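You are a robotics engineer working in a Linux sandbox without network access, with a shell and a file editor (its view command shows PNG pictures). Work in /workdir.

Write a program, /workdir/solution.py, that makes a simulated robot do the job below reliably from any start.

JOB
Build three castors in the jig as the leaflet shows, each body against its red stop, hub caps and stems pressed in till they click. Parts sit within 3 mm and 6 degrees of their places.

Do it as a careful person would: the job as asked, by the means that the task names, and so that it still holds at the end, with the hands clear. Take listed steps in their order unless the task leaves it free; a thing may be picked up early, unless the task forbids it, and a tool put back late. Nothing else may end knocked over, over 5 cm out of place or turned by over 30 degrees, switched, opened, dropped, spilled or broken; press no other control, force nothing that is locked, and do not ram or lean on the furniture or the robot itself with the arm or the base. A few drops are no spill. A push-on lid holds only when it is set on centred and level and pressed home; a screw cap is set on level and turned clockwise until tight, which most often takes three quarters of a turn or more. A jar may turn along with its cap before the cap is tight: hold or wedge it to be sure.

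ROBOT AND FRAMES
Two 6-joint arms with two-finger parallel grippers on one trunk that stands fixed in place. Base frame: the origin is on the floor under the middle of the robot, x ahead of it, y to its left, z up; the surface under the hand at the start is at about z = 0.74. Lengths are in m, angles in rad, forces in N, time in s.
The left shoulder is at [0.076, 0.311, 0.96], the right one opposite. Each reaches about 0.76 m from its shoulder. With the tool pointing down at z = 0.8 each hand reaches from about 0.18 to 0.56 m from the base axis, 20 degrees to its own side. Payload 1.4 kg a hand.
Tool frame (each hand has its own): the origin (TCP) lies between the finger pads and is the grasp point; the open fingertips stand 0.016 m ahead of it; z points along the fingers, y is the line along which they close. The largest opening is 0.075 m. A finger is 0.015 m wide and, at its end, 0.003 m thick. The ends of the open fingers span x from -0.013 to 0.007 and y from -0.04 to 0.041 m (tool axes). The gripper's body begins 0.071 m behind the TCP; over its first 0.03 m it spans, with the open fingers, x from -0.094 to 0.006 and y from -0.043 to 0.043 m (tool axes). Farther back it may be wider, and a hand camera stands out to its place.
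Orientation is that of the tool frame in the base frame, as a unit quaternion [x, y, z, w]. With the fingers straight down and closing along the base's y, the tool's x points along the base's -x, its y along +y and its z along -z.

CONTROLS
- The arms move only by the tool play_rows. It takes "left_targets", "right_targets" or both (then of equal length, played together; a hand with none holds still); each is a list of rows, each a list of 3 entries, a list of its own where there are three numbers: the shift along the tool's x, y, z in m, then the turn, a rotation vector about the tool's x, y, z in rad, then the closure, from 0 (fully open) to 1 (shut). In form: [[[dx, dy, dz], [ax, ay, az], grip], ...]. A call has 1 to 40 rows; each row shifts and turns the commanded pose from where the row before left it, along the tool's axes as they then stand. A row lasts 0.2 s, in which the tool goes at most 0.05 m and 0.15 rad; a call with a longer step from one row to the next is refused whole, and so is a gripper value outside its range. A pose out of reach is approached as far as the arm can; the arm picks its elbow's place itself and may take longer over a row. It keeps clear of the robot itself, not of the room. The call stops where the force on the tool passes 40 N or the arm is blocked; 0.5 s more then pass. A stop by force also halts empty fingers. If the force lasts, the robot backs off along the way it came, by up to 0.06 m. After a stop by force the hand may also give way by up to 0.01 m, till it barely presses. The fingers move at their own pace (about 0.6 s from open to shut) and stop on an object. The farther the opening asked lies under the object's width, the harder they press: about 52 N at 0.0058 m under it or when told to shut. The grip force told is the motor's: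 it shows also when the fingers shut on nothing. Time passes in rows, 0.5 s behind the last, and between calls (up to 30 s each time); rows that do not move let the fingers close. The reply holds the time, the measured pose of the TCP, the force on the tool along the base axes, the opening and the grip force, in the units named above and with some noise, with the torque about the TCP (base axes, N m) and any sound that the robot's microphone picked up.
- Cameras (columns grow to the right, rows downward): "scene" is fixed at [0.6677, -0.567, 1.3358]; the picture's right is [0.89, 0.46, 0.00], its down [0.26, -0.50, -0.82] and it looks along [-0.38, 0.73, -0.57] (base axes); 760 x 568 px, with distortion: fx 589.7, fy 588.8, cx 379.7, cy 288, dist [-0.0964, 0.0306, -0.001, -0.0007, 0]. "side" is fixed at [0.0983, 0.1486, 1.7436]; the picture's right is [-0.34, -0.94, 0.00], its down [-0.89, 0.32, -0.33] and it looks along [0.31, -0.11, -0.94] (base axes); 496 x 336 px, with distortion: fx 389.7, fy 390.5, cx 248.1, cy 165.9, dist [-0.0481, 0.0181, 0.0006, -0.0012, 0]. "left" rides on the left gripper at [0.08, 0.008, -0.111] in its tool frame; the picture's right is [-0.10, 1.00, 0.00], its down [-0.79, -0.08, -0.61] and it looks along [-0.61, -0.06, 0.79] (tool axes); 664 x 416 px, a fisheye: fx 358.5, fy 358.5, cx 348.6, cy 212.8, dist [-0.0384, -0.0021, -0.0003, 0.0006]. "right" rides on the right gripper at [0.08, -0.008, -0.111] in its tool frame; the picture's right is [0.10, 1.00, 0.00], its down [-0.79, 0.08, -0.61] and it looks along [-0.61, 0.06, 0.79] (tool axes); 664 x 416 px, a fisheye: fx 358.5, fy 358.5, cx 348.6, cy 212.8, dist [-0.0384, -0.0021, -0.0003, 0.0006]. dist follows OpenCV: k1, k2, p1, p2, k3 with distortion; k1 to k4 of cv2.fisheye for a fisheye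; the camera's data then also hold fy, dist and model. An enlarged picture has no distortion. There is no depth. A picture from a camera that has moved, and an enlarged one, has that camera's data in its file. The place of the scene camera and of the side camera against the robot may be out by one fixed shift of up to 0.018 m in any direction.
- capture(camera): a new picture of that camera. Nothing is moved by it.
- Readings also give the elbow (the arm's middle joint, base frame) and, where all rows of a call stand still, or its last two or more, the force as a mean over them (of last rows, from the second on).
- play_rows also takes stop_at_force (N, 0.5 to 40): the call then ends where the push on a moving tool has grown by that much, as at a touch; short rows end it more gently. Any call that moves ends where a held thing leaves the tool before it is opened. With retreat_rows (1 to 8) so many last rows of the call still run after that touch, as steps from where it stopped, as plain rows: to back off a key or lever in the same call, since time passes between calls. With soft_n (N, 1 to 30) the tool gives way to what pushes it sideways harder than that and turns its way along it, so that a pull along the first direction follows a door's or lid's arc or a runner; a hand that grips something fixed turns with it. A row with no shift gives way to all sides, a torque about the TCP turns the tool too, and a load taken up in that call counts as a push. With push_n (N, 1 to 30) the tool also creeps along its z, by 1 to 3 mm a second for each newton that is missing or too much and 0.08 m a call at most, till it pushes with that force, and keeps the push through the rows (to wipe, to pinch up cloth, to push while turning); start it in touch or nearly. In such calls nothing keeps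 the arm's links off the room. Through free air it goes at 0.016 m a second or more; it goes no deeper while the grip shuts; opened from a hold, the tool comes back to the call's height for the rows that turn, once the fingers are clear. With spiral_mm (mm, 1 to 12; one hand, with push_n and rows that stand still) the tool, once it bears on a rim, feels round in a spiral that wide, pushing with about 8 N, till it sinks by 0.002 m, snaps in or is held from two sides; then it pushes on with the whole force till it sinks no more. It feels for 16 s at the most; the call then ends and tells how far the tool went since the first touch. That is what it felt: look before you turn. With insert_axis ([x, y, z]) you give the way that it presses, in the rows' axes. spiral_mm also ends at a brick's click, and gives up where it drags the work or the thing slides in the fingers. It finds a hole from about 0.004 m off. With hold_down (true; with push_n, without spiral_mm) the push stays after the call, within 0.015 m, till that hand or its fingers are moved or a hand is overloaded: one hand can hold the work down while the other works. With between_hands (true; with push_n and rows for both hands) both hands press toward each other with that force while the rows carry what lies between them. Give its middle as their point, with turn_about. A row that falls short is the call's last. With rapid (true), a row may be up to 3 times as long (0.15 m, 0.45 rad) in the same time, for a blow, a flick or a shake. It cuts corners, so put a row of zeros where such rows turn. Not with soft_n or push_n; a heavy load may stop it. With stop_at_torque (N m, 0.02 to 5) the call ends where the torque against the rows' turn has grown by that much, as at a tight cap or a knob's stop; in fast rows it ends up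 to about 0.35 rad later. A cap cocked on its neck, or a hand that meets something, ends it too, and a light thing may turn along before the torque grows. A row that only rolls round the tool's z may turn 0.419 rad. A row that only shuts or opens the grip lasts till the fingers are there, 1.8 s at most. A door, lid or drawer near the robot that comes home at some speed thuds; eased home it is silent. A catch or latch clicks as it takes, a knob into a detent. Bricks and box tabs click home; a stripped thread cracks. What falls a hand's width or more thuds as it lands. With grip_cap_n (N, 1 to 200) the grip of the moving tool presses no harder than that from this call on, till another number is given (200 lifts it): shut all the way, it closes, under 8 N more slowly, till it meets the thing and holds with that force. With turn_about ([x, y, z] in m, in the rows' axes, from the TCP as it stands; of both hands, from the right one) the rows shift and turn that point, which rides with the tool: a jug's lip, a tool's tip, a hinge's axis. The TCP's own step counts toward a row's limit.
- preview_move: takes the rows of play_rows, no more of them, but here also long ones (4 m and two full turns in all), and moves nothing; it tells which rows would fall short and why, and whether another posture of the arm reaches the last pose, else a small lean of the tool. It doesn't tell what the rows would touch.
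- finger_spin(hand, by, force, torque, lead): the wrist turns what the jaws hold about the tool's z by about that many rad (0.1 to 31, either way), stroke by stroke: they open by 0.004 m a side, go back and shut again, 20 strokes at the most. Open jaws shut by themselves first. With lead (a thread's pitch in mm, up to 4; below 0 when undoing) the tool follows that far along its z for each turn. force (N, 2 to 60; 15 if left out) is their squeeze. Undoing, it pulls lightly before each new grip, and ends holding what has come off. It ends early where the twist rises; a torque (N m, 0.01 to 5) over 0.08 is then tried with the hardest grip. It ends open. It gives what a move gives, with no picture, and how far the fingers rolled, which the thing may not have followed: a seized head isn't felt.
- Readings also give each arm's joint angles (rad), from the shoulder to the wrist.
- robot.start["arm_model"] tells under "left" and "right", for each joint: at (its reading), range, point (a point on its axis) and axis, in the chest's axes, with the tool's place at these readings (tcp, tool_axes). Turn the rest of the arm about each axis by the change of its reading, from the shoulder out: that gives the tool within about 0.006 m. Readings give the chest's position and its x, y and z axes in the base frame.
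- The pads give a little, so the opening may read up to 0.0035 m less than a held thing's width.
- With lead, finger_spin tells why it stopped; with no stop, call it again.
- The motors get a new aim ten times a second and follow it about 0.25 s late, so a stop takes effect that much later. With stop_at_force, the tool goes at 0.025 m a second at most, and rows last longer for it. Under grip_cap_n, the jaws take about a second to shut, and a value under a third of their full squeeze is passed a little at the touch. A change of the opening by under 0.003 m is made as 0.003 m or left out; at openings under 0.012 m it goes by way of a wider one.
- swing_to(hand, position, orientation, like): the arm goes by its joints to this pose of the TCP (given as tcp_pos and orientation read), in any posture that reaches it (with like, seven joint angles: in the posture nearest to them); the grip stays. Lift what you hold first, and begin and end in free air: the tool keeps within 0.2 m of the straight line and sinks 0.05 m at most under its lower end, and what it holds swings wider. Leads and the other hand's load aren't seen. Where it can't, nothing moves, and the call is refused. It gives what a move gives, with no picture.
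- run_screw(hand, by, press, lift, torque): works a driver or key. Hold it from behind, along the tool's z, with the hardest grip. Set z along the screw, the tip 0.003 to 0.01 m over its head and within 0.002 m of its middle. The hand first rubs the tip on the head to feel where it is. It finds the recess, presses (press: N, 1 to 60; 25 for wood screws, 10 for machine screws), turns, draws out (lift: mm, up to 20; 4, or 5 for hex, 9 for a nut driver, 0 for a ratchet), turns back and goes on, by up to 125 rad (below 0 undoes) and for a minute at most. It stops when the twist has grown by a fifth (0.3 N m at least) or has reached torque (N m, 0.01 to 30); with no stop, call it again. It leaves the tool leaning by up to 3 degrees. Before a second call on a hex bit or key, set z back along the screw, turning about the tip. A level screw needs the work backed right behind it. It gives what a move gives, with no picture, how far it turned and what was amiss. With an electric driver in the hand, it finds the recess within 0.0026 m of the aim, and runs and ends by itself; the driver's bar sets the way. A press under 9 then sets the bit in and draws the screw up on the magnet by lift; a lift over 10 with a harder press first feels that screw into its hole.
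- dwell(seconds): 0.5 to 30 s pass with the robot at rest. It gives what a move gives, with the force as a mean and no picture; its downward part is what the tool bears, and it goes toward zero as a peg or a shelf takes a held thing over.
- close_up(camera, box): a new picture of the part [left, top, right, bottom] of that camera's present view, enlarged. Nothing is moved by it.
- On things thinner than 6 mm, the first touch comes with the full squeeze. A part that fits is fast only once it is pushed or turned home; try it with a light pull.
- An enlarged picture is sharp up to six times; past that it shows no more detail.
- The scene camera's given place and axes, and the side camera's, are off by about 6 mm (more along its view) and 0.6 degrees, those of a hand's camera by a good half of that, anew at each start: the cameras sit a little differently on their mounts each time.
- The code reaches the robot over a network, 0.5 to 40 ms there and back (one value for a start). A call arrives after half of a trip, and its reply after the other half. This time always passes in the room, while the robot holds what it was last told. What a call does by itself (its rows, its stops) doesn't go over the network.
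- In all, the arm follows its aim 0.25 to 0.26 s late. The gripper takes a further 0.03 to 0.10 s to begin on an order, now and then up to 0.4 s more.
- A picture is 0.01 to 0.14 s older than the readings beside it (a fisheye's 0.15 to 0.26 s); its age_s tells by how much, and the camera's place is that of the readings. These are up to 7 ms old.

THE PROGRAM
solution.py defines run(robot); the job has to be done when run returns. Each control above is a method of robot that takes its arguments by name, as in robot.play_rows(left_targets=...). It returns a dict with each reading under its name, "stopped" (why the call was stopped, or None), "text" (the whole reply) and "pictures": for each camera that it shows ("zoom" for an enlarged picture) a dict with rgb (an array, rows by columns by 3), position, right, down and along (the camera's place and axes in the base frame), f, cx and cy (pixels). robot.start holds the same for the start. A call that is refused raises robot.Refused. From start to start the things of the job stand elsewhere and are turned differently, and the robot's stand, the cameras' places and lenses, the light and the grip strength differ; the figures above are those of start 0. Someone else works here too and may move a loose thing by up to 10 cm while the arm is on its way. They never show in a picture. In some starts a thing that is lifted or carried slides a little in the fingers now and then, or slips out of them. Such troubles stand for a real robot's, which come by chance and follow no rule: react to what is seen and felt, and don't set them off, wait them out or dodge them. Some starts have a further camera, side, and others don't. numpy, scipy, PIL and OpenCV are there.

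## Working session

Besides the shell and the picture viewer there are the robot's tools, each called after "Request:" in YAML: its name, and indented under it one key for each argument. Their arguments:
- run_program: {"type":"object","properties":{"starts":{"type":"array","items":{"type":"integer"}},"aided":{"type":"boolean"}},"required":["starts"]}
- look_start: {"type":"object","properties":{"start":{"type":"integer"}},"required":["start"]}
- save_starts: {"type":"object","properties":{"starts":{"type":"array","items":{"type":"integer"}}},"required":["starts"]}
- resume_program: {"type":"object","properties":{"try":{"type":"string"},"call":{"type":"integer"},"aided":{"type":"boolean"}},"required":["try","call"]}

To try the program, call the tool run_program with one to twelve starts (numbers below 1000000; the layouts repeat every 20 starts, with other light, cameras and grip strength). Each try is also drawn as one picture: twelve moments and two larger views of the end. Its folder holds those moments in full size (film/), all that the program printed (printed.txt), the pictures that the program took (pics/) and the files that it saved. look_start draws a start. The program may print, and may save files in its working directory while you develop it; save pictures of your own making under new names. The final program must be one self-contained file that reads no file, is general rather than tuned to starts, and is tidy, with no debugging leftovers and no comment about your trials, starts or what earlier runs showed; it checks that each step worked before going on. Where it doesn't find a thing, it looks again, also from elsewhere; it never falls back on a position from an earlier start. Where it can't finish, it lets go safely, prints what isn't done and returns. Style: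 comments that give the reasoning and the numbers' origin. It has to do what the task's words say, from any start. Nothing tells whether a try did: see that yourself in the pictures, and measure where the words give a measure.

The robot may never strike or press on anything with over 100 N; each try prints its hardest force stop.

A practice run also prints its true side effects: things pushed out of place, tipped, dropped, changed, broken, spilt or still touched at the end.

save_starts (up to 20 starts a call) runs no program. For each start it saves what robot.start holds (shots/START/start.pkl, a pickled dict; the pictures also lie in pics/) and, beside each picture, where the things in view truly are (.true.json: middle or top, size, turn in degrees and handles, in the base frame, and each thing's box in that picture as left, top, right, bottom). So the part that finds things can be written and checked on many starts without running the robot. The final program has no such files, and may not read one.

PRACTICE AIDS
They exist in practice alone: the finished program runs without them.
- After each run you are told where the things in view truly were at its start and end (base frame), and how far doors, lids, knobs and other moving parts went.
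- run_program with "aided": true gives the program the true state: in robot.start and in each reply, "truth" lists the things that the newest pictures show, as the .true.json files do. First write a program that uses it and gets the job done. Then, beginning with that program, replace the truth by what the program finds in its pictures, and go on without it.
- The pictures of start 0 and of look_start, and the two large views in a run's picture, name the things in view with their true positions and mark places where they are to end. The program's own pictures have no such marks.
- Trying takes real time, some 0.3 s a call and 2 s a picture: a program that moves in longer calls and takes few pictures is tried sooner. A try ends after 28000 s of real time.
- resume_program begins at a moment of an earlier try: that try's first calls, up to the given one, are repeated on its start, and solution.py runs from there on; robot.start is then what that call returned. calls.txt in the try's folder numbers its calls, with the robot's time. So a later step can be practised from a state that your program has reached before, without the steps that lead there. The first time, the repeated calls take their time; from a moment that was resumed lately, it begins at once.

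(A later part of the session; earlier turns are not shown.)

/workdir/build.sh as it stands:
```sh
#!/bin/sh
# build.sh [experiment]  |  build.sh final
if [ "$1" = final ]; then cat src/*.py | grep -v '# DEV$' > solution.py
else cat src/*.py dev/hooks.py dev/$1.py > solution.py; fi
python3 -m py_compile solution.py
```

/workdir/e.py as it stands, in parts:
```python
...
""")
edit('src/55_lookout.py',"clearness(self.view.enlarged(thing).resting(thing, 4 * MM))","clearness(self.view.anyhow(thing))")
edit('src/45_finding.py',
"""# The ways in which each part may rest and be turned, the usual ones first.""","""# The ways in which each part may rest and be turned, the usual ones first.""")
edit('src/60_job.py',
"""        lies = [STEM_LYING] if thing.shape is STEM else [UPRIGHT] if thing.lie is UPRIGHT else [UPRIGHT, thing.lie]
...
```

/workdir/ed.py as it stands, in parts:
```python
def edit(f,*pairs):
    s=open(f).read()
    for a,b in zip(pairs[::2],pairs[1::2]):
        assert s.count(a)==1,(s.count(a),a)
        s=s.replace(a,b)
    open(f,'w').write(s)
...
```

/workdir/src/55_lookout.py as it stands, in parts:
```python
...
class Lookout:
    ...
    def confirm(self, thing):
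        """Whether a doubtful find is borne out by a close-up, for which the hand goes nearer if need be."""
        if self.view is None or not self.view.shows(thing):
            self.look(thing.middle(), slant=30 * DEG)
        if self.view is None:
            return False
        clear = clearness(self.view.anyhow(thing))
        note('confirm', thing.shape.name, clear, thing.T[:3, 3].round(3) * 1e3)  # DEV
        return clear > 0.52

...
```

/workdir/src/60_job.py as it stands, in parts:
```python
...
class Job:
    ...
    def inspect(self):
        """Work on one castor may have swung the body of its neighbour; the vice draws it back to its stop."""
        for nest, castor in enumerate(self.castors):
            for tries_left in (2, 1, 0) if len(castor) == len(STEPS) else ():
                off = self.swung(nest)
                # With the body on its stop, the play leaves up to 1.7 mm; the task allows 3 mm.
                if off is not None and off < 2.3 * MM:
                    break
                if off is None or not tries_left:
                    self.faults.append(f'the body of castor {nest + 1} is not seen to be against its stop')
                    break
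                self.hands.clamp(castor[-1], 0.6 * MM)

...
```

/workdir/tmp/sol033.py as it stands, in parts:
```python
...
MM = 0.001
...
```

```bash
cd /workdir && cat src/40_bench.py src/45_finding.py
```

```text
# ---------------------------------------------------------------- the bench
# From here on all poses are in the jig's frame. The board, which carries the jig and the leaflet's
# stand, was measured in pictures from above.

GROUND = [block(-190, 410, -315, 315, -40, 0, 9), block(-900, 900, -900, 900, -60, -BOARD / MM, 9)]
LEAFLET = Solid(MM * np.array([(x, y, z) for y in (-220, 215) for x, z in ((200, 0), (410, 0), (410, 330), (380, 330))]), 15 * MM)
# Whatever else lies on the table keeps a hand's width from the board; it is taken as 7 cm high.
CLUTTER = block(-400, 600, -800, -420, -10, 70, 20 * MM)
# The forks of a stem's cradle, in the frame of the stem (x down).
FORKS = [block(0, 17, -9, 9, z, z + 4, 2 * MM) for z in (13, 38)]

UPRIGHT = np.eye(4)
CRADLED = pose(rot(EY * np.pi / 2), (0, 0, 17 * MM))


def toppled(rim, end, length):
    """The lie of a round thing that rests on the rim of its head and on its end; its z points along x."""
    slope = np.arctan2(rim - end, length)
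    return pose(rot(EY * (np.pi / 2 + slope)), (0, 0, rim * np.cos(slope)))


AXLE_LYING = toppled(10 * MM, 4 * MM, 60 * MM)
STEM_LYING = toppled(5.4 * MM, 8 * MM, COLLAR)


def ground(P):
    """The height of what lies under these points: the table, the board or the jig's plate."""
    def within(solid):
        return ((solid.corners.min(0) < P) & (P < solid.corners.max(0)))[..., :2].all(-1)
    return np.where(within(JIG.solids[0]), PLATE, np.where(within(GROUND[0]), 0.0, -BOARD))


def clearance(moving, fixed, enough):
    """The least gap between two lists of (solid, pose), or `enough` if it is more."""
    if not moving or not fixed:
        return enough
    centres, radii = zip(*[(np.array([apply(T, s.middle) for s, T in items]), np.array([s.radius for s, _ in items]))
                           for items in (moving, fixed)])
    apart = np.linalg.norm(centres[0][:, None] - centres[1], axis=2) - radii[0][:, None] - radii[1]
    least = enough
    for i, j in np.argwhere(apart < enough):
        (a, A), (b, B) = moving[i], fixed[j]
        D = inv(B) @ A
        if b.distance(apply(D, a.middle)) - a.radius < least:
            least = min(least, b.distance(apply(D, a.points)).min())
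            if len(b.points) > 8:
                least = min(least, a.distance(apply(inv(D), b.points)).min())
    return least


def root_of(cov):
    values, vectors = np.linalg.eigh(cov)
    return vectors * np.sqrt(np.maximum(values, 0))


class Thing:
    """A loose part: its pose T as last seen, and how it lies on a level surface at height `level`."""

    def __init__(self, shape, place, lie=UPRIGHT):
        self.shape, self.nest = shape, None
        self.rest(place, lie)

    def rest(self, place, lie):
        self.T, self.lie, self.level = place @ lie, lie, place[2, 3]

    def place(self, T=None):
        """The level frame under the thing."""
        P = (self.T if T is None else T) @ inv(self.lie)
        if self.nest is not None and self.lie is UPRIGHT:
            # The axle's play in its nest, and the part's on the axle, come to about a millimetre.
            P[:2, 3] = np.clip(P[:2, 3], *np.add.outer((-1.2 * MM, 1.2 * MM), (0, (self.nest - 1) * PITCH)))
        return flat(*P[:2, 3], self.level, heading(P[:3, 0]))

    def settled(self, T=None):
        """Its pose without the errors in height and tilt that a picture leaves."""
        return self.place(T) @ self.lie

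    def middle(self):
        ends = corners(self.solids())
        return (ends.min(0) + ends.max(0)) / 2

    def solids(self, T=None):
        return [(s, self.T if T is None else T) for s in self.shape.solids]

    def forks(self):
        return [(s, self.T) for s in FORKS] if self.lie is CRADLED else []


class View:
    """What a hand's camera sees from where it stands. If the jig shows, it sets the camera's pose right."""

    def __init__(self, bench, arm, close=None):
        self.bench, self.arm, self.pictures = bench, arm, []
        self.camera, self.cov = arm.calibration.camera(arm.angles)
        self.hand = [(s, inv(arm.calibration.mount) @ T) for s, T in hand_solids(arm.opening)[:7]]
        self.add(close)

    def add(self, close=None):
        """Takes the whole picture, or an enlarged one that holds the given points."""
        arm = self.arm
        self.pictures.append(self.take(close))
        fit = Fit(self.pictures, JIG, inv(self.camera), 1.3 * root_of(self.cov), self.cover(jig=False))
        note('jig', self, fit)  # DEV
        self.anchor(fit, learn=close is None)

    def anchor(self, fit, learn):
        calibration = self.arm.calibration
        self.anchored = fit.count >= 40 and fit.share > 0.36
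        if self.anchored:
            self.camera, self.cov = inv(fit.T), fit.cov
            if learn and fit.share > 0.55:
                calibration.learn(self.arm.angles, self.camera, fit.own_cov)
        self.arm.drift = self.camera @ inv(calibration.camera(self.arm.angles)[0])

    def take(self, points=None):
        arm = self.arm
        if points is None:
            return Picture(arm.call('capture', camera=arm.side)['pictures'][arm.side])
        u = arm.lens.project(apply(inv(self.camera), points))
        if not self.pictures:
            # A view's first picture should show enough of the jig as well, if it then still enlarges threefold.
            jig = visible_edges(arm.lens, JIG, inv(self.camera), self.cover(jig=False))[1]
            both = np.vstack([u, jig[np.argsort(np.abs(jig - u.mean(0)).max(1))[:60]]])
            u = both if np.ptp(both, axis=0).max() < max(220, 1.3 * np.ptp(u, axis=0).max()) else u
        half = float(np.clip(np.ptp(u, axis=0).max() / 2 + 12, 56, arm.lens.height / 2 - 2))
        middle = np.clip((u.min(0) + u.max(0)) / 2, half + 1, np.array([arm.lens.width, arm.lens.height]) - half - 1)
        box = np.r_[middle - half, middle + half].round().astype(int).tolist()
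        return Picture(arm.call('close_up', camera=arm.side, box=box)['pictures']['zoom'])

    def cover(self, but=None, jig=True):
        """All that may stand in the way of the view, in the camera's frame."""
        arm, back = self.arm, inv(self.camera)
        items = list(self.hand)
        if arm.held is not None and arm.held is not but:
            items += arm.held.solids(inv(arm.calibration.mount) @ arm.grasp)
        others = [item for thing in self.bench.standing() if thing is not but for item in thing.solids()]
        others.append((SLAB, arm.calibration.chest))
        if jig:
            rings = JIG.walls if but is not None and but.shape is AXLE else JIG.rings
            others += [(s, np.eye(4)) for s in JIG.solids[1:] + rings]
        return items + [(s, back @ T) for s, T in others]

    def fit(self, thing, T, root):
        """Fits a thing that should be at T, unsure by `root` along and about the jig's axes."""
        own = adjoint(pose(T[:3, :3].T)) @ root
        both = np.c_[own, adjoint(inv(T)) @ root_of(self.cov)]
        fit = Fit(self.pictures, thing.shape, inv(self.camera) @ T, root_of(both @ both.T), self.cover(thing))
        fit.seen = self.camera @ fit.T
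        note('fit', self, fit)  # DEV
        return fit

    def resting(self, thing, sd, yaw_sd=4 * DEG):
        """Looks for a thing where it was last; if it is there, its pose is brought up to date."""
        root = spread([sd, sd, 0.3 * MM], [0.3 * DEG, 0.3 * DEG, yaw_sd])
        fit = self.fit(thing, thing.settled(), root)
        # In a close-up, a highlight or a shadow's edge can catch the fit: set out again from round about.
        for aside in (0 * EX, EX, -EX, EY, -EY) if sd > MM and self.pictures[-1].model is None else ():
            if clearness(fit) < 0.6:
                start = moved(thing.settled(fit.seen), 1.3 * sd * aside)
                fit = max(fit, self.fit(thing, start, root), key=lambda f: f.borne.sum())
        if fit:
            thing.T = fit.seen
        return fit

    def anyhow(self, thing):
        """The same for a thing whose lie is in doubt, by a close-up. A long one that lies flat may be
        mistaken along its axis or end for end, and whatever has fallen may lean on an edge."""
        T, middle = thing.settled(), thing.middle()
        if abs(T[2, 2]) < 0.7:
            doubts = [flat(*T[:2, 2] * along * MM, 0, turn) for along in range(-24, 25, 8) for turn in (0, np.pi)]
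        else:
            doubts = [np.eye(4)] + [pose(rot(rot(EZ * way * DEG) @ EX * 11 * DEG), EZ * 4 * MM) for way in range(0, 360, 45)]
        starts = [shift(*middle) @ doubt @ shift(*-middle) @ T for doubt in doubts]
        del self.pictures[1:]
        self.add(corners([item for start in starts for item in thing.solids(start)]))
        level = self.resting(thing, 4 * MM)
        if clearness(level) > 0.62:
            return level
        free = max((self.fit(thing, start, spread(3 * MM, 4 * DEG)) for start in starts), key=clearness)
        free = self.fit(thing, free.seen, spread(2 * MM, 3 * DEG))
        if clearness(free) < clearness(level) + 0.08:
            return level
        thing.T = free.seen
        thing.level = float(ground(thing.middle()))
        level = self.resting(thing, 2 * MM)
        if clearness(free) < clearness(level) + 0.08:
            return level
        thing.rest(thing.place(free.seen), inv(thing.place(free.seen)) @ free.seen)
        return free

    def shows(self, thing):
        """Whether the thing's place is near and nearly all in sight."""
        T = inv(self.camera) @ thing.T
        count = len(visible_edges(self.pictures[0], thing.shape, T, self.cover(thing), border=20)[0])
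        return norm(T[:3, 3]) < 0.33 and count > 0.8 * len(visible_edges(self.pictures[0], thing.shape, T, [], -500)[0]) > 0

    def enlarged(self, thing):
        """This view with a close-up of the thing in place of its earlier ones."""
        del self.pictures[1:]
        self.add(corners(thing.solids()))
        return self

    def held_fit(self, pictures, grasp, scales):
        """The pads fix a held thing sideways; in their plane it may slide or pivot."""
        arm, fits = self.arm, []
        back = adjoint(inv(grasp) @ shift(0, 0, 10 * MM))
        for scale in scales:
            root = back @ spread(np.array([1.2 * scale, 0.4, 1.2 * scale]) * MM, np.array([min(scale, 1), 2 * scale, min(scale, 1)]) * DEG)
            fits.append(Fit(pictures, arm.held.shape, inv(arm.calibration.mount) @ grasp, root, self.cover(arm.held)))
        # A freer fit has to be clearly better, or the estimate would wander where the picture tells little.
        return fits[np.argmax([clearness(fit) - 0.03 * k for k, fit in enumerate(fits)])]

    def in_hand(self):
        """Measures how the held thing sits in the fingers, if the pictures tell it clearly."""
        arm, mount = self.arm, self.arm.calibration.mount
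        fit = self.held_fit(self.pictures, arm.grasp, (0.35, 1, 3))
        note('held', self, fit, clearness(fit))  # DEV
        if clearness(fit) < min(arm.clearness - 0.1, 0.58):
            # It may have slid a long way, which it does downward, and have swung about the pads.
            whole, down = [self.take()], unit(-arm.tool()[2, :3] * [1, 0, 1])
            starts = [moved(shift(*PADS) @ pose(rot(EY * swung * DEG), -PADS) @ arm.grasp, down * slid * MM)
                      for slid in range(0, 25, 6) for swung in (0, -18, 18)]
            rough = mount @ max((self.held_fit(whole, start, [2.5]) for start in starts), key=clearness).T
            self.add(corners(arm.held.solids(arm.tool() @ rough)))
            both = whole + self.pictures[-1:]
            fits = [self.held_fit(both, grasp, (0.35, 1)) for grasp in (mount @ fit.T, rough)]
            fit = fits[clearness(fits[1]) > clearness(fits[0]) + 0.03]
            note('slid?', self, fit, clearness(fits[0]), clearness(fits[1]), gap(arm.grasp, mount @ fit.T) * 1e3)  # DEV
        if clearness(fit) > 0.42:
            arm.grasp, arm.clearness = mount @ fit.T, clearness(fit)


def corners(items):
    return np.vstack([apply(T, s.corners) for s, T in items])


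class Bench:
    """All that is known to stand on the table."""

    def __init__(self, arms):
        self.arms, self.things = arms, []
        self.fixtures = [(s, np.eye(4)) for s in GROUND + [LEAFLET, CLUTTER] + JIG.solids + JIG.rings]

    def standing(self):
        return [t for t in self.things if all(t is not arm.held for arm in self.arms)]

    def obstacles(self, arm, but=None, others=True):
        items = list(self.fixtures)
        for thing in self.standing():
            items += thing.forks() + (thing.solids() if thing is not but else [])
        for other in self.arms:
            if others and other is not arm:
                items += self.hand(other, other.tool(), other.opening)
        return items

    @staticmethod
    def hand(arm, T, opening):
        items = [(s, T @ P) for s, P in hand_solids(opening)]
        return items + (arm.held.solids(T @ arm.grasp) if arm.held is not None else [])

    def travel(self, arm, goal, opening=None):
        """Takes the arm to these angles by the lowest way that is clear, so that nothing can fall far."""
        arm.get_in_step()
        obstacles = self.obstacles(arm)
        widest = max(arm.opening, opening or 0)
        start, routes = arm.angles, []
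        heights = [arm.tool(a)[2, 3] for a in (start, goal)]
        for level in [-1] + list(np.arange(min(heights) + 0.02, 0.26, 0.02)):
            via = [arm.raised(a, level - z) if level > z else a for a, z in zip((start, goal), heights)]
            path = [start, *via, goal]
            samples = [a for p, q in zip(path, path[1:]) for a in np.linspace(p, q, int(np.abs(q - p).max() / 0.03) + 2)[1:]]
            ends = [arm.tool(a)[:3, 3] for a in (start, goal)]
            spare = 0.0
            for a in samples:
                T = arm.tool(a)
                # Near its ends the way is as tight as they are; in between the hand trails by a centimetre.
                wanted = min(16 * MM, 0.3 * min(norm(T[:3, 3] - end) for end in ends))
                spare = min(spare, clearance(self.hand(arm, T, widest), obstacles, wanted) - wanted, arm.linkage.off_body(a) - wanted)
                if routes and spare < routes[-1][0]:
                    break
            else:
                routes.append((spare, path))
            if spare >= 0:
                break
        spare, path = routes[-1]
        if spare < -12 * MM:
            raise Trouble('no clear way for the hand')
        arm.follow(path[1:], opening=opening)
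        arm.get_in_step()

# ---------------------------------------------------------------- finding parts

CELL, TILE = 2.5 * MM, 24      # the search steps by a cell; a tile of cells shares one outline
SEARCHED = (-230 * MM, 240 * MM, -420 * MM, 360 * MM)     # up to the leaflet, and a strip of table round the board
ALL_ROUND = np.arange(0, 360, 6) * DEG
# The ways in which each part may rest and be turned, the usual ones first.
LIES = {AXLE: [(UPRIGHT, [0.0]), (AXLE_LYING, ALL_ROUND)],
        WHEEL: [(UPRIGHT, [0.0])],
        BODY: [(UPRIGHT, [0.0]), (UPRIGHT, ALL_ROUND)],
        CAP: [(UPRIGHT, [0.0])],
        STEM: [(CRADLED, [0.0]), (STEM_LYING, ALL_ROUND)]}


def bare_logarithm(view):
    """The view's log colours, with NaN where the hand or a known thing is in the way."""
    picture = view.pictures[0]
    mask = np.zeros(picture.rgb.shape[:2], np.uint8)
    for solid, T in view.cover():
        cv2.fillConvexPoly(mask, cv2.convexHull(picture.project(apply(T, solid.points)).astype(np.int32)), 1)
    log = cv2.GaussianBlur(np.log(picture.rgb + 10), (0, 0), 0.8)
    log[cv2.dilate(mask, np.ones((7, 7))) > 0] = np.nan
    return log


def outline_scores(view, log, shape, T, offsets):
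    """For the shape at T, shifted by each offset: how much of its outline is in sight, and how well that shows."""
    picture, seen = view.pictures[0], inv(view.camera) @ T
    P, u, normal, kind, group = visible_edges(picture, shape, seen, [], border=-150)
    if len(P) < 12:
        return 0.0, 0.0
    few = np.linspace(0, len(P) - 1, min(len(P), 36)).astype(int)
    C, u, normal, kind, group = apply(seen, P[few]), u[few], normal[few], kind[few], group[few]
    slopes = np.stack([(picture.project(C + MM * axis) - u) / MM for axis in view.camera[:3, :3]])
    pixels = (u + (offsets @ slopes.reshape(3, -1)).reshape(len(offsets), -1, 2)).astype(np.float32)
    inside, outside = (cv2.remap(log, pixels + np.float32(side * normal), None, cv2.INTER_NEAREST, borderValue=[np.nan] * 3)
                       for side in (-2, 2))
    step = inside - outside
    merit = np.where(kind == ANY, np.abs(step).max(2), np.einsum('nkc,kc->nk', step, EDGE_WEIGHTS[kind]))
    merit = np.tanh(1.5 * np.maximum(merit / EDGE_STEP[kind] - 0.2, 0))
    # Steel and rubber are grey: log red over blue is under 0.3 on them, 0.5 on the board and over 1 on cloth.
    tints = [np.abs(side[..., 0] - side[..., 2]) for side in (inside, outside)]
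    merit *= np.where(kind == ANY, np.clip(2 - np.maximum(tints[0], tints[1] - 0.5) / 0.3, 0, 1), 1)
    sight, merit = np.isfinite(merit), np.nan_to_num(merit)
    # Any straight edge looks like a shank, so the ends have to show as well.
    shares = [(merit[:, part].sum(1) + 0.2) / (sight[:, part].sum(1) + 1) for part in (group == 0, group > 0) if part.any()]
    return sight.mean(1), sight.mean(1) * np.prod(shares, 0)**(1 / len(shares))


def likely_places(views, shape, lie, yaws, area):
    """(score, place) for the shape, the likeliest first, by how well its outline shows in all the views together."""
    x0, x1, y0, y1 = area
    grid = ground_grid(x0, x1, y0, y1, CELL, 0.0)
    grid[..., 2] = ground(grid)
    centring = shift(*-corners([(s, lie) for s in shape.solids]).mean(0)[:2], 0)
    tiles = [np.s_[i:i + TILE, j:j + TILE] for i in range(0, grid.shape[0], TILE) for j in range(0, grid.shape[1], TILE)]
    # Beyond 0.42 m a pixel is more than a millimetre, and thin parts fade.
    near = [(view, bare_logarithm(view), [(tile, grid[tile].mean((0, 1))) for tile in tiles]) for view in views]
    near = [(view, log, [(tile, c) for tile, c in centres if norm(c - view.camera[:3, 3]) < 0.42
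                         and view.pictures[0].shows(apply(inv(view.camera), c), -30)]) for view, log, centres in near]
    scores = []
    for yaw in yaws:
        sums = np.zeros((2, *grid.shape[:2]))
        for view, log, centres in near:
            own = np.zeros_like(sums)
            for tile, c in centres:
                found = outline_scores(view, log, shape, flat(*c, yaw) @ centring @ lie, (grid[tile] - c).reshape(-1, 3))
                for layer, values in zip(own, found):
                    layer[tile].flat = values * (0.3 / norm(c - view.camera[:3, 3]))**2
            # The views agree only to a cell or so.
            sums += [cv2.dilate(layer, np.ones((3, 3))) for layer in own]
        # Clutter fits any outline a little, wherever it is laid; a part stands out from its surroundings.
        score = sums[1] / (sums[0] + 0.3)
        scores.append(score - 0.7 * cv2.blur(score, (13, 13)))
    scores = np.array(scores)
    best = scores.max(0)
    return [(best[i, j], flat(*grid[i, j], yaws[scores[:, i, j].argmax()]) @ centring)
            for i, j in peaks(best, 10, 7) if best[i, j] > 0.2]


def candidates(bench, views, shape, lie, yaws, area):
    """(clearness, thing) for what may be such a part and is not yet known, the clearest first."""
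    taken = [item for t in bench.standing() for item in t.solids()]
    taken += [(s, np.eye(4)) for s in JIG.rings + JIG.solids[1:] + [LEAFLET]]
    found = []
    for score, place in likely_places(views, shape, lie, yaws, area):
        thing = Thing(shape, place, lie)
        if clearance(thing.solids(), taken, 0.0) > -2 * MM:
            ranges = [norm(view.camera[:3, 3] - place[:3, 3]) for view in views]
            fits = [views[i].resting(thing, 2.5 * MM) for i in np.argsort(ranges)[::-1] if ranges[i] < 0.45]
            found.append((score, clearness(*fits), thing))
            note('candidate', shape.name, score, clearness(*fits), thing.T[:3, 3].round(3) * 1e3, heading(thing.place()[:3, 0]) / DEG)  # DEV
    return [(clear, thing) for score, clear, thing in sorted(found, key=lambda f: -f[0] * f[1]) if clear > 0.3]
```

```bash
cd /workdir && cat src/50_handling.py
```

```text
# ---------------------------------------------------------------- grips

class Grip:
    """The tool's pose in a part's frame, the width between the pads, and how little the grip is liked."""

    def __init__(self, tool, width, cost):
        self.tool, self.width, self.cost = tool, width * MM, cost


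def pinch(tilt, height, beyond=None):
    """The tool's pose with its pads on the z axis, leaning outward (towards x) by tilt degrees.

    The lower corner of the fingertip is `height` mm up, the leading one reaches `beyond` mm past the axis.
    """
    R = rot(-EY * tilt * DEG) @ FINGERS_DOWN
    tips = np.array([(FINGER_FRONT, 0, FINGER[0][0]), (FINGER[0][1], 0, FINGER[0][0])]) @ R.T
    beyond = 6 * np.cos(tilt * DEG) + 4 * abs(np.sin(tilt * DEG)) if beyond is None else beyond
    way = -1 if tilt < 0 else 1
    return pose(R, MM * np.array([way * (beyond - (way * tips[:, 0]).max()), 0, height - tips[:, 2].min()]))


def lean_cost(tilt):
    """A lean of 15 degrees puts the wrist over the fingertips. More lean reaches farther but sees worse;
    an inward lean gets at what lies close to the robot's body."""
    return ((tilt - 15) / 30)**2


def upright_grips(width, height, tilts):
    return [Grip(pinch(tilt, height), width, lean_cost(tilt)) for tilt in tilts]


def body_grips():
    """By two flat faces of the socket's block, which square it, short of where the body widens.

    The finger's back slopes at 42 degrees, so the less the tool leans, the less of the block it gets."""
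    def before(wall, tilt):
        height = max(3, 8 - tilt / 4)
        return pinch(tilt, height, wall - max(3, 0.5 + (BODY_HEIGHT / MM - height) * np.tan((42 - tilt) * DEG)))
    along = [Grip(shift(0, -23 * MM, 0) @ before(-26.1, tilt), 21.8, ((tilt - 26) / 18)**2) for tilt in (4, 11, 18, 25, 32, 39)]
    # Across the block's ends a finger is where the stop would be: these grips only bring a body within reach.
    across = [Grip(flat(-19 * MM, 0, 0, np.pi / 2) @ before(-22.3, tilt), 42, 1) for tilt in (18, 28, 38)]
    return along + across + [Grip(flat(-19 * MM, -29.5 * MM, 0, -np.pi / 2) @ pinch(0, 3), 42, 1)]


def stem_grips():
    """By the outer end, 2.5 mm short of the cradle's fork; less deep for a stem that lies on the board."""
    return [Grip(pose(rot(-EY * np.pi / 2)) @ pinch(tilt, -depth, 10.5), 11, cost + ((tilt - 30) / 20)**2)
            for tilt in range(8, 46, 6) for depth, cost in ((4 + tilt / 9, 0), (3.8, 1.5))]


# For each part: the room for the open fingers on each side, the squeeze in N, and the grips.
Handling = namedtuple('Handling', 'room squeeze grips')
HANDLING = {
    # Above the lowest 5 mm, which sink into the nest's ring.
    WHEEL: Handling(8 * MM, 30, upright_grips(50, 5, range(-24, 50, 8))),
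    BODY: Handling(7 * MM, 60, body_grips()),
    CAP: Handling(9 * MM, 200, upright_grips(22, 1.8, [-12, *range(8, 50, 6)])),
    # The steep grips near the tip stand a fallen axle up, those across its middle only carry it.
    AXLE: Handling(12 * MM, 30, upright_grips(8, 34, [-16, *range(0, 57, 8)])
                   + [Grip(pinch(tilt, 40, 4.3), 8, 3) for tilt in (58, 62, -52, -56, -60)]
                   + [Grip(pinch(tilt, 22, 5), 8, 1 + abs(abs(tilt) - 96) / 15) for tilt in (96, -96, 84, -84, 110, -110, 122, -72)]),
    STEM: Handling(9 * MM, 200, stem_grips()),
}
RELEASE_ROOM = 5 * MM
# In the tool's frame: the stem's axis when the fingers' straight edge lies on its shank.
SHANK = np.array([FINGER_FRONT + 5.5, 0, 11]) * MM
# The least bend of the elbow to take a part and to fit one. Nearly stretched, the arm sags unevenly
# and lands 2 mm off; bent by 0.75 rad and more, it lands within 1 mm.
BEND_TO_TAKE, BEND_TO_FIT = 0.4, 0.7
FROM_ABOVE = EZ * 0.05

# How a part is to be moved: by which arm and grip, and the tool's poses where it takes it and lets it go.
Way = namedtuple('Way', 'cost arm grip take leave')
NO_WAY = Way(np.inf, None, None, None, None)


def cheapest(options):
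    return min(options, key=lambda option: option[0], default=None)


def spins(shape, T):
    """The turns about its axis that leave a part the same and the pads upright."""
    if shape is BODY:
        return [0.0]
    if abs(T[2, 2]) > 0.7:
        return np.arange(0, 360, 12) * DEG
    return [0.0] if shape is STEM else [0.0, np.pi]


def overlap(thing, tool):
    """How far the fingertips reach below the thing's top."""
    return corners(thing.solids())[:, 2].max() - corners([(FINGERS[1][0], tool)])[:, 2].min()


class Lost(Trouble):
    """A part is not where it was."""

    def __init__(self, thing):
        super().__init__(f'a {thing.shape.name} is not where it was')
        self.thing = thing


class Seat:
    """Where a part ends: its pose, the way it goes in and from how far, and its point that must hit."""

    def __init__(self, T, direction, depth, capture, mouth=(0, 0, 0), let_go=0.0, turn=0.0):
        self.T, self.direction, self.depth, self.mouth = T, np.array(direction, float), depth, np.array(mouth, float)
        self.capture, self.let_go = capture, let_go
        self.target = apply(T, self.mouth) - self.direction * depth
        self.turned = T @ flat(0, 0, 0, turn) @ inv(T)
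        self.approach = -self.direction * (depth - let_go + 25 * MM)

    def release(self):
        return moved(self.T, -self.direction * self.let_go)

    def seen_in(self, view):
        return self


class Socket(Seat):
    """A stem's seat. It goes with the body, which has half a millimetre of play on its axle and can swing."""

    def __init__(self, body):
        T = body.T @ STEM_IN_BODY
        super().__init__(T, T[:3, 2], STEM_PIN, 1.5 * MM, EZ * STEM_LENGTH)
        # A tip that meets the rim slides downward as the wrist gives, so it had better be high than low.
        self.target[2] += 0.5 * MM
        self.body, self.approach = body, self.approach + EZ * 12 * MM

    def seen_in(self, view):
        view.add(self.target + np.array(list(itertools.product((0, 0.02), (-0.012, 0.012), (-0.01, 0.01)))))
        if not view.resting(self.body, 0.4 * MM, 1.2 * DEG):
            view.resting(self.body, 1.1 * MM, 6 * DEG)
        return Socket(self.body)


class Hands:
    """Takes parts, carries them and puts them down or in."""

    def __init__(self, bench):
        self.bench, self.working = bench, None
        self.failures = Counter()      # by (arm, grip), so that another try goes about it differently

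    # -- planning

    @staticmethod
    def hold_cost(arm, tool, opening, bend, obstacles, approach=FROM_ABOVE):
        """How awkward it is for the open hand to stand there, coming that way; None if it cannot."""
        linkage, a = arm.linkage, arm.solve(tool, 0.1)
        if a is None or linkage.bend(a) < bend:
            return None
        before = [arm.solve(moved(tool, way)) for way in (approach, approach * [1, 1, 0])]
        if any(b is None for b in before):
            return None
        # The commanded pose, which the robot keeps off its body, lies some 5 mm from the true one.
        off_body = min(linkage.off_body(b) for b in (a, (a + before[0]) / 2, *before))
        if off_body < 6 * MM:
            return None
        hand = [(s, tool @ P) for s, P in hand_solids(opening)]
        if clearance(hand, obstacles, 0.6 * MM) < 0.5 * MM:
            return None
        # What lies under the fingertips is known well; with the hand lifted, what stands beside them tells.
        beside = clearance([(s, moved(T, EZ * 8 * MM)) for s, T in hand], obstacles, 8 * MM)
        if beside < 2 * MM:
            return None
        posture = 0.03 / linkage.room(a)**2 + 0.15 / (linkage.bend(a) - bend + 0.25)**2 + 0.15 * a[5]**2 + 0.5 * a[4]**2
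        return 2 * (1 - beside / (8 * MM)) + max(0, 2.75 - off_body / (8 * MM))**2 + posture

    def holds(self, thing, T, room=None, bend=BEND_TO_TAKE, approach=FROM_ABOVE):
        """For each (arm, grip) that can be taken on the thing at T: the least cost and the tool's pose."""
        handling, found = HANDLING[thing.shape], {}
        for arm in self.bench.arms:
            obstacles = self.bench.obstacles(arm, but=thing, others=False)
            for grip in handling.grips:
                opening = min(grip.width + 2 * (room or handling.room), WIDEST)
                tools = [T @ flat(0, 0, 0, spin) @ grip.tool for spin in spins(thing.shape, T)]
                costs = [(self.hold_cost(arm, tool, opening, bend, obstacles, approach), tool) for tool in tools if tool[2, 2] < -0.3]
                best = cheapest([option for option in costs if option[0] is not None])
                if best is not None:
                    found[arm, grip] = (best[0] + grip.cost / 2 + self.failures[arm, grip], best[1])
        return found

    def transfer(self, start, end):
        """The best Way from one set of holds to another; its cost is infinite if they have none in common."""
        return cheapest([Way(cost + end[arm, grip][0] + 0.3 * (arm is not self.working), arm, grip, tool, end[arm, grip][1])
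                         for (arm, grip), (cost, tool) in start.items() if (arm, grip) in end]) or NO_WAY

    # -- moving

    def park(self, arm):
        self.bench.travel(arm, arm.linkage.drawn_in(12 * DEG))

    def use(self, arm):
        if self.working not in (None, arm):
            self.park(self.working)
        self.working = arm

    def hover(self, arm, tool, lift, opening=None):
        a = arm.solve(moved(tool, lift))
        if a is None:
            a = arm.solve(tool)
            if a is None:
                raise Trouble('out of reach')
            a = arm.raised(a, lift[2])
        self.bench.travel(arm, a, opening)

    def take_hold(self, thing, way):
        """Looks from above, goes down, looks again between the fingers and shuts them."""
        bench, arm, width = self.bench, way.arm, way.grip.width
        room, arm.squeeze, _ = HANDLING[thing.shape]
        planned, over = inv(thing.settled()) @ way.take, overlap(thing, way.take)
        self.use(arm)
        arm.grip = way.grip
        self.hover(arm, way.take, EZ * (over + 22 * MM), min(width + 2 * room, WIDEST))
        view = View(bench, arm)
        for other in bench.standing():
            # Someone may have moved a neighbour to where the fingers are going.
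            if other is not thing and other.nest is None and norm(other.middle() - thing.middle()) < 0.15 and view.shows(other):
                if not view.resting(other, 3 * MM) and not view.enlarged(other).resting(other, 3 * MM):
                    raise Lost(other)
        view.resting(thing, 5 * MM, 8 * DEG)
        if not view.enlarged(thing).resting(thing, 1.5 * MM):
            raise Lost(thing)
        try:
            above = moved(thing.T @ planned, EZ * (over + 8 * MM))
            arm.follow(arm.line(arm.tool(), above) + arm.line(above, thing.T @ planned), 8 * MM)
            self.settle_round(arm, thing, planned)
            arm.set_opening(width + 5 * MM)
            arm.set_opening(0)
            note('shut', arm.opening * 1e3, arm.reply[arm.side + '_finger_force'])  # DEV
            if not self.holding(arm):
                raise Lost(thing)
        except Trouble:
            arm.get_in_step()
            arm.set_opening(width + 2 * room)
            arm.rise(over + 22 * MM)
            raise
        bench.fixtures += thing.forks()
        # Of the part's offset from the planned grip, the shut pads leave what lies in their plane.
        arm.grasp = nudge(gap(arm.tool(), thing.T @ planned) * [1, 0, 1, 0, 1, 0]) @ inv(planned)
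        arm.held, arm.clearness = thing, 1.0

    def settle_round(self, arm, thing, planned):
        """Corrects the open fingers' place until the pads stand beside the part to a millimetre or two."""
        for attempt in range(6):
            view = View(self.bench, arm, corners(thing.solids()))
            # If it does not show in the hand's shadow, the look from above stands; the opening will tell.
            if not view.resting(thing, 1.5 * MM, 2 * DEG):
                view.resting(thing, 4 * MM, 5 * DEG)
            pads = apply(arm.tool(), PADS)
            miss = apply(thing.T @ planned, PADS) - pads
            note('pick miss', miss * 1e3, gap(arm.tool(), thing.T @ planned)[3:] / DEG)  # DEV
            if (np.abs(miss) < np.array([1.4, 1.4, 1.0]) * MM * (1 + attempt / 3)).all():
                return
            # A hand that stays well above its place, try as it may, stands on something.
            if norm(miss) > 10 * MM or attempt > 0 and miss[2] < -4 * MM:
                break
            arm.follow(arm.steer(pads, miss + EZ * 6 * MM, miss), 3 * MM)
        raise Trouble(f'the fingers do not get round the {thing.shape.name}')

    def pick(self, thing, way):
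        self.take_hold(thing, way)
        way.arm.rise(25 * MM)

    @staticmethod
    def holding(arm):
        """The pads give by up to 3.5 mm."""
        return -4.5 * MM < arm.opening - arm.grip.width < 1.5 * MM

    def look_at_held(self, arm, view):
        if not self.holding(arm):
            raise Trouble(f'the {arm.held.shape.name} has left the fingers')
        view.in_hand()

    @staticmethod
    def bringing(arm, tool, T):
        """The pose near `tool` that puts the held part at T; a round part may be turned any way about its axis."""
        if arm.held.shape is not BODY:
            now = tool[:3, :3] @ arm.grasp[:3, :3]
            T = pose(swing(now[:, 2], T[:3, 2]) @ now, T[:3, 3])
        return T @ inv(arm.grasp)

    @staticmethod
    def let_go(arm):
        """Opens where the hand stands and goes up until it is clear of the part; from a castor's side, first back."""
        thing = arm.held
        arm.relax()
        thing.T, arm.held = arm.tool() @ arm.grasp, None
        arm.set_opening(arm.grip.width + 2 * RELEASE_ROOM)
        if thing.shape is STEM and thing.T[2, 3] > 25 * MM:
            arm.glide(moved(arm.tool(), -thing.T[:3, 2] * [1, 1, 0] * 12 * MM))
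        arm.rise(overlap(thing, arm.tool()) + 25 * MM)

    def set_down(self, arm, tool, place, lie):
        thing = arm.held
        self.hover(arm, tool, EZ * 25 * MM)
        view = View(self.bench, arm)
        view.add(corners(thing.solids(arm.tool() @ arm.grasp)))
        self.look_at_held(arm, view)
        tool = self.bringing(arm, tool, place @ lie)
        above = moved(tool, EZ * 10 * MM)
        arm.follow(arm.line(arm.tool(), above) + arm.line(above, moved(tool, -EZ * 2.5 * MM)), 4 * MM, free=False)
        note('set down', (arm.tool()[2, 3] - tool[2, 3]) * 1e3, arm.load(tool[:3, 3]))  # DEV
        self.let_go(arm)
        thing.rest(place, lie)

    # -- fitting

    @staticmethod
    def surroundings(arm, seat):
        """The held part, and the nest under it."""
        nest = [(JIG.rings[int(round(seat.T[1, 3] / PITCH)) + 1], np.eye(4))]
        return corners(arm.held.solids(arm.tool() @ arm.grasp) + nest)

    @staticmethod
    def depth(arm, seat, force=0.0):
        mouth = apply(arm.tool() @ arm.grasp, seat.mouth)
        return (mouth - arm.give(mouth, force * seat.direction) - seat.target) @ seat.direction

    def line_up(self, arm, seat, tool, aside):
        """Brings the held part to 3 mm before its seat. Returns the seat as last seen, and the miss that is left.

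        An approach lands within about 0.8 mm, differently each time; it is repeated until one lands well."""
        def entry():
            T = seat.turned @ seat.T
            return moved(T, seat.target + aside - apply(T, seat.mouth) - seat.direction * 3 * MM)

        def approach(near):
            far = moved(near, -seat.direction * 9 * MM)
            return arm.line(arm.tool(), far) + arm.line(far, near)

        path, usual = approach(self.bringing(arm, tool, entry())), np.zeros(3)
        for attempt in range(12):
            arm.get_in_step()
            arm.follow(path, 4 * MM)
            view = View(self.bench, arm, self.surroundings(arm, seat))
            seat = seat.seen_in(view)
            self.look_at_held(arm, view)
            mouth = apply(arm.tool() @ arm.grasp, seat.mouth)
            ahead = (seat.target - mouth) @ seat.direction
            miss = seat.target + aside - mouth - seat.direction * ahead
            near = self.bringing(arm, arm.tool(), entry())
            askew = norm(gap(arm.tool(), near)[3:])
            note('line up', 'ahead', ahead * 1e3, 'miss', miss * 1e3, 'askew', askew / DEG)  # DEV
            if askew > (1.2 + 0.15 * attempt) * DEG or norm(miss) > 4 * MM:
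                path = approach(near)
            elif norm(miss) < seat.capture * (0.45 + 0.04 * attempt) and ahead < 7 * MM:
                return seat, miss
            else:
                # A miss that comes again and again is allowed for.
                usual += 0.3 * miss * (attempt > 0)
                way = 0.85 * miss + usual + seat.direction * (ahead - 3 * MM)
                path = arm.steer(mouth, way - seat.direction * 8 * MM, way)
        raise Trouble(f'the {arm.held.shape.name} would not line up')

    def enter(self, arm, seat, tool):
        """Gets the part started. What pictures tell worst is the distance, so further tries go round the aim."""
        across = np.linalg.svd(seat.direction[None])[2][1:]
        along = unit(across @ (seat.target - apply(arm.tool(), arm.calibration.mount[:3, 3])) @ across)
        for i, j in ((0, 0), (0, 0), (-1, 0), (1, 0), (0, 1), (0, -1), (-2, 0), (2, 0)):
            aside = 0.8 * MM * (i * along + j * np.cross(seat.direction, along))
            seat, miss = self.line_up(arm, seat, tool, aside)
            mouth, trial = apply(arm.tool() @ arm.grasp, seat.mouth), min(7 * MM, seat.depth + 2 * MM)
            arm.follow(arm.steer(mouth, 0.4 * miss + seat.direction * (trial - self.depth(arm, seat))), 1.2 * MM, free=False)
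            slack, pushing = arm.aim.copy(), arm.pushing(mouth, seat.direction)
            for force in (0, 1.5, 3):
                if force:
                    arm.play(np.linspace(arm.aim, slack + force * pushing, 4)[1:])
                note('tried', aside * 1e3, force, self.depth(arm, seat, force) * 1e3, arm.load(seat.target))  # DEV
                if self.depth(arm, seat, force) > min(4.5 * MM, seat.depth - 0.3 * MM):
                    return seat
            arm.relax()
            arm.glide(moved(arm.tool(), -seat.direction * 10 * MM), 4 * MM, free=False)
        raise Trouble(f'the {arm.held.shape.name} would not go in')

    def slide_home(self, arm, seat):
        end = moved(seat.release(), seat.direction * (0 if seat.let_go else 1.5 * MM))
        down, home = (self.bringing(arm, arm.tool(), T) for T in (moved(seat.turned @ end, -seat.direction * 4 * MM), end))
        arm.follow(arm.line(arm.tool(), down) + arm.line(down, home), 4 * MM, free=False)
        note('home', (self.depth(arm, seat) - seat.depth) * 1e3, arm.load(seat.target))  # DEV

    def press(self, arm, seat):
        """Pushes ever harder until there is a click (such fits take 5 to 25 N), and eases off again."""
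        arm.relax()
        point, clicks = apply(arm.tool(), PADS), arm.clicks
        stroke = max(seat.depth - self.depth(arm, seat), 0) + 1 * MM
        slack = arm.aim + arm.steer(point, seat.direction * stroke)[0] - arm.angles
        pushing = arm.pushing(point, seat.direction)
        for force in range(3, 34, 3):
            arm.play(np.linspace(arm.aim, slack + force * pushing, 4)[1:])
            note('press', force, arm.load(point), arm.reply[arm.side + '_force'], (apply(arm.tool(), PADS) - point) * 1e3, (self.depth(arm, seat, force) - seat.depth) * 1e3)  # DEV
            if arm.clicks > clicks:
                break
        arm.play(np.linspace(arm.aim, slack, 3 + force // 3)[1:])

    @staticmethod
    def vice(stem, tilt):
        """The tool's pose with one pad behind the red stop and the other's straight edge on the stem's shank."""
        R = rot(-EZ * np.pi / 2) @ rot(-EY * tilt) @ FINGERS_DOWN
        shank, collar = apply(stem.T, np.outer((16 * MM, COLLAR), EZ))
        return pose(R, np.r_[(collar[0] + STOP_BACK) / 2, shank[1:]] - R @ SHANK)

    def clamp(self, stem, bite):
        """Presses a started stem home with the fingers as a vice, between its collar and the back of the stop.

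        The jig lies loose and slides at some 10 N, less than a stem takes; the vice puts no load on it."""
        bench, ways = self.bench, []
        for arm, tilt in itertools.product(bench.arms, np.arange(4, 17, 3) * DEG):
            cost = self.hold_cost(arm, self.vice(stem, tilt), WIDEST, BEND_TO_TAKE, bench.obstacles(arm, stem, False))
            if cost is not None:
                ways.append((cost + (tilt / (8 * DEG) - 1)**2, arm, tilt))
        if not ways:
            raise Trouble('no hand can press the stem')
        _, arm, tilt = cheapest(ways)
        self.use(arm)
        arm.squeeze = 200
        self.hover(arm, moved(self.vice(stem, tilt), -EY * 2 * MM), EZ * 55 * MM, WIDEST)
        if not View(bench, arm).enlarged(stem).resting(stem, 1.5 * MM, 2 * DEG):
            raise Trouble('the stem is not to be seen')
        beside = moved(self.vice(stem, tilt), -EY * 2 * MM)
        above = moved(beside, EZ * 45 * MM)
        arm.follow(arm.line(arm.tool(), above) + arm.line(above, beside), 6 * MM, free=False)
        for _ in range(6):
            View(bench, arm, corners(stem.solids() + [(FINGERS[1][0], arm.tool())])).resting(stem, 1.2 * MM, 1.5 * DEG)
            edge = apply(arm.tool(), SHANK)
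            miss = apply(self.vice(stem, tilt), SHANK) - edge
            note('vice miss', miss * 1e3, gap(arm.tool(), self.vice(stem, tilt))[3:] / DEG)  # DEV
            if miss[1] < 0.4 * MM and abs(miss[0]) < 4 * MM and abs(miss[2]) < 3 * MM:
                break
            arm.follow(arm.steer(edge, miss + np.array([0, -2.5, 6]) * MM, miss + EY * bite), 2 * MM, free=False)
        arm.set_opening(STOP_BACK - apply(stem.T, EZ * COLLAR)[0] + 4 * MM, relaxed=False)
        arm.set_opening(0, relaxed=False)
        arm.play([], rest=2)
        note('clamped', arm.opening * 1e3, arm.reply[arm.side + '_finger_force'], arm.load(edge), arm.clicks)  # DEV
        # Drawn away from the shank before it opens, the finger cannot swing the body off its stop again.
        arm.follow(arm.steer(edge, -EY * 2.5 * MM), 2 * MM, free=False)
        arm.set_opening(WIDEST, relaxed=False)
        arm.follow(arm.steer(apply(arm.tool(), SHANK), -EY * 3 * MM), 2 * MM, free=False)
        arm.rise(55 * MM, 6 * MM)
```

```bash
cd /workdir && timeout 300 python3 plan2.py 3 14 2>&1 | tail -30 | cut -c1-200
```

```text
3 |A l0.3 l0.9 [r [  98 -333]->[-115  -74] lie yaw-90 tilt 12/12] [l [-115  -74]->[-115   26] lie yaw-90 tilt 0/0] l4.0* |W l0.3 l0.3 l0.4 |B l0.4/25 l0.4/25 l4.1/4 |W l0.2 l0.5 l0.7 |C l0.3 l0.3 l0.3
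14 |A l0.5 r1.4 l5.1 |W l0.6 l0.3 l0.4 |B r0.9/32 r0.6/32 r2.4/39 |W l1.2 l1.3 l1.5 |C l0.5 l0.3 l0.5 |S l2.8/26 v1.0 l1.5/26 v0.2 l1.4/26 v0.1  35s
```

```bash
cd /workdir && cat ed.py && grep -h 'off stop' runs/03[23]_*/log.txt | cut -c1-120 | awk '{print}' | head -40
```

```text
def edit(f,*pairs):
    s=open(f).read()
    for a,b in zip(pairs[::2],pairs[1::2]):
        assert s.count(a)==1,(s.count(a),a)
        s=s.replace(a,b)
    open(f,'w').write(s)
def between(f,a,b,new):
    s=open(f).read(); i=s.index(a); j=s.index(b,i) if b else len(s)
    open(f,'w').write(s[:i]+new+s[j:])
689 off stop True -0.44 -0.88
692 off stop True 0.04 -2.17
695 off stop True 0.09 -2.25
703 off stop True -0.68 -0.73
706 off stop True -0.25 -1.50
709 off stop False -0.67 -2.00
582 off stop True 0.01 -1.09
585 off stop True -0.00 -1.56
588 off stop False 5.30 -2.00
626 off stop False -0.27 -2.00
629 off stop True 0.02 -2.17
632 off stop True 2.94 -8.26
649 off stop False -0.34 -2.00
590 off stop 0.65 [ 0.25  0.05 -0.2 ] -0.10
593 off stop 0.68 [-0.76  2.11  0.25] -2.15
527 off stop 0.77 [-0.34  1.85  0.47] -2.10
530 off stop 0.68 [-0.38  2.04  0.28] -2.13
637 off stop 0.76 [-0.11  0.34  0.38] -0.29
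640 off stop 0.72 [-0.22  1.92 -0.19] -1.59
643 off stop 0.70 [ 0.04  1.49 -0.26] -1.34
592 off stop 0.71 [0.04 0.03 0.23] -0.34
595 off stop 0.69 [ 0.29  1.14 -0.07] -1.41
598 off stop 0.69 [ 0.47  0.6  -0.29] -0.87
574 off stop 0.73 [-0.47  2.03  0.26] -2.09
577 off stop 0.72 [0.15 0.88 0.09] -1.15
580 off stop 0.69 [-0.08  1.82 -0.31] -2.09
613 off stop 0.66 [-0.51  1.91  0.46] -1.80
616 off stop 0.70 [-0.29  1.81  0.16] -1.68
619 off stop 0.72 [ 0.5   0.92 -0.33] -0.72
```

```bash
cd /workdir && python3 - <<'E'
from ed import *
edit('src/55_lookout.py','return clear > 0.52','return clear > 0.54')
edit('src/60_job.py','if off is not None and off < 2.3 * MM:','if off is not None and off < (2.3 if tries_left else 3) * MM:')
E
./build.sh x0
```

```text
(no output)
```

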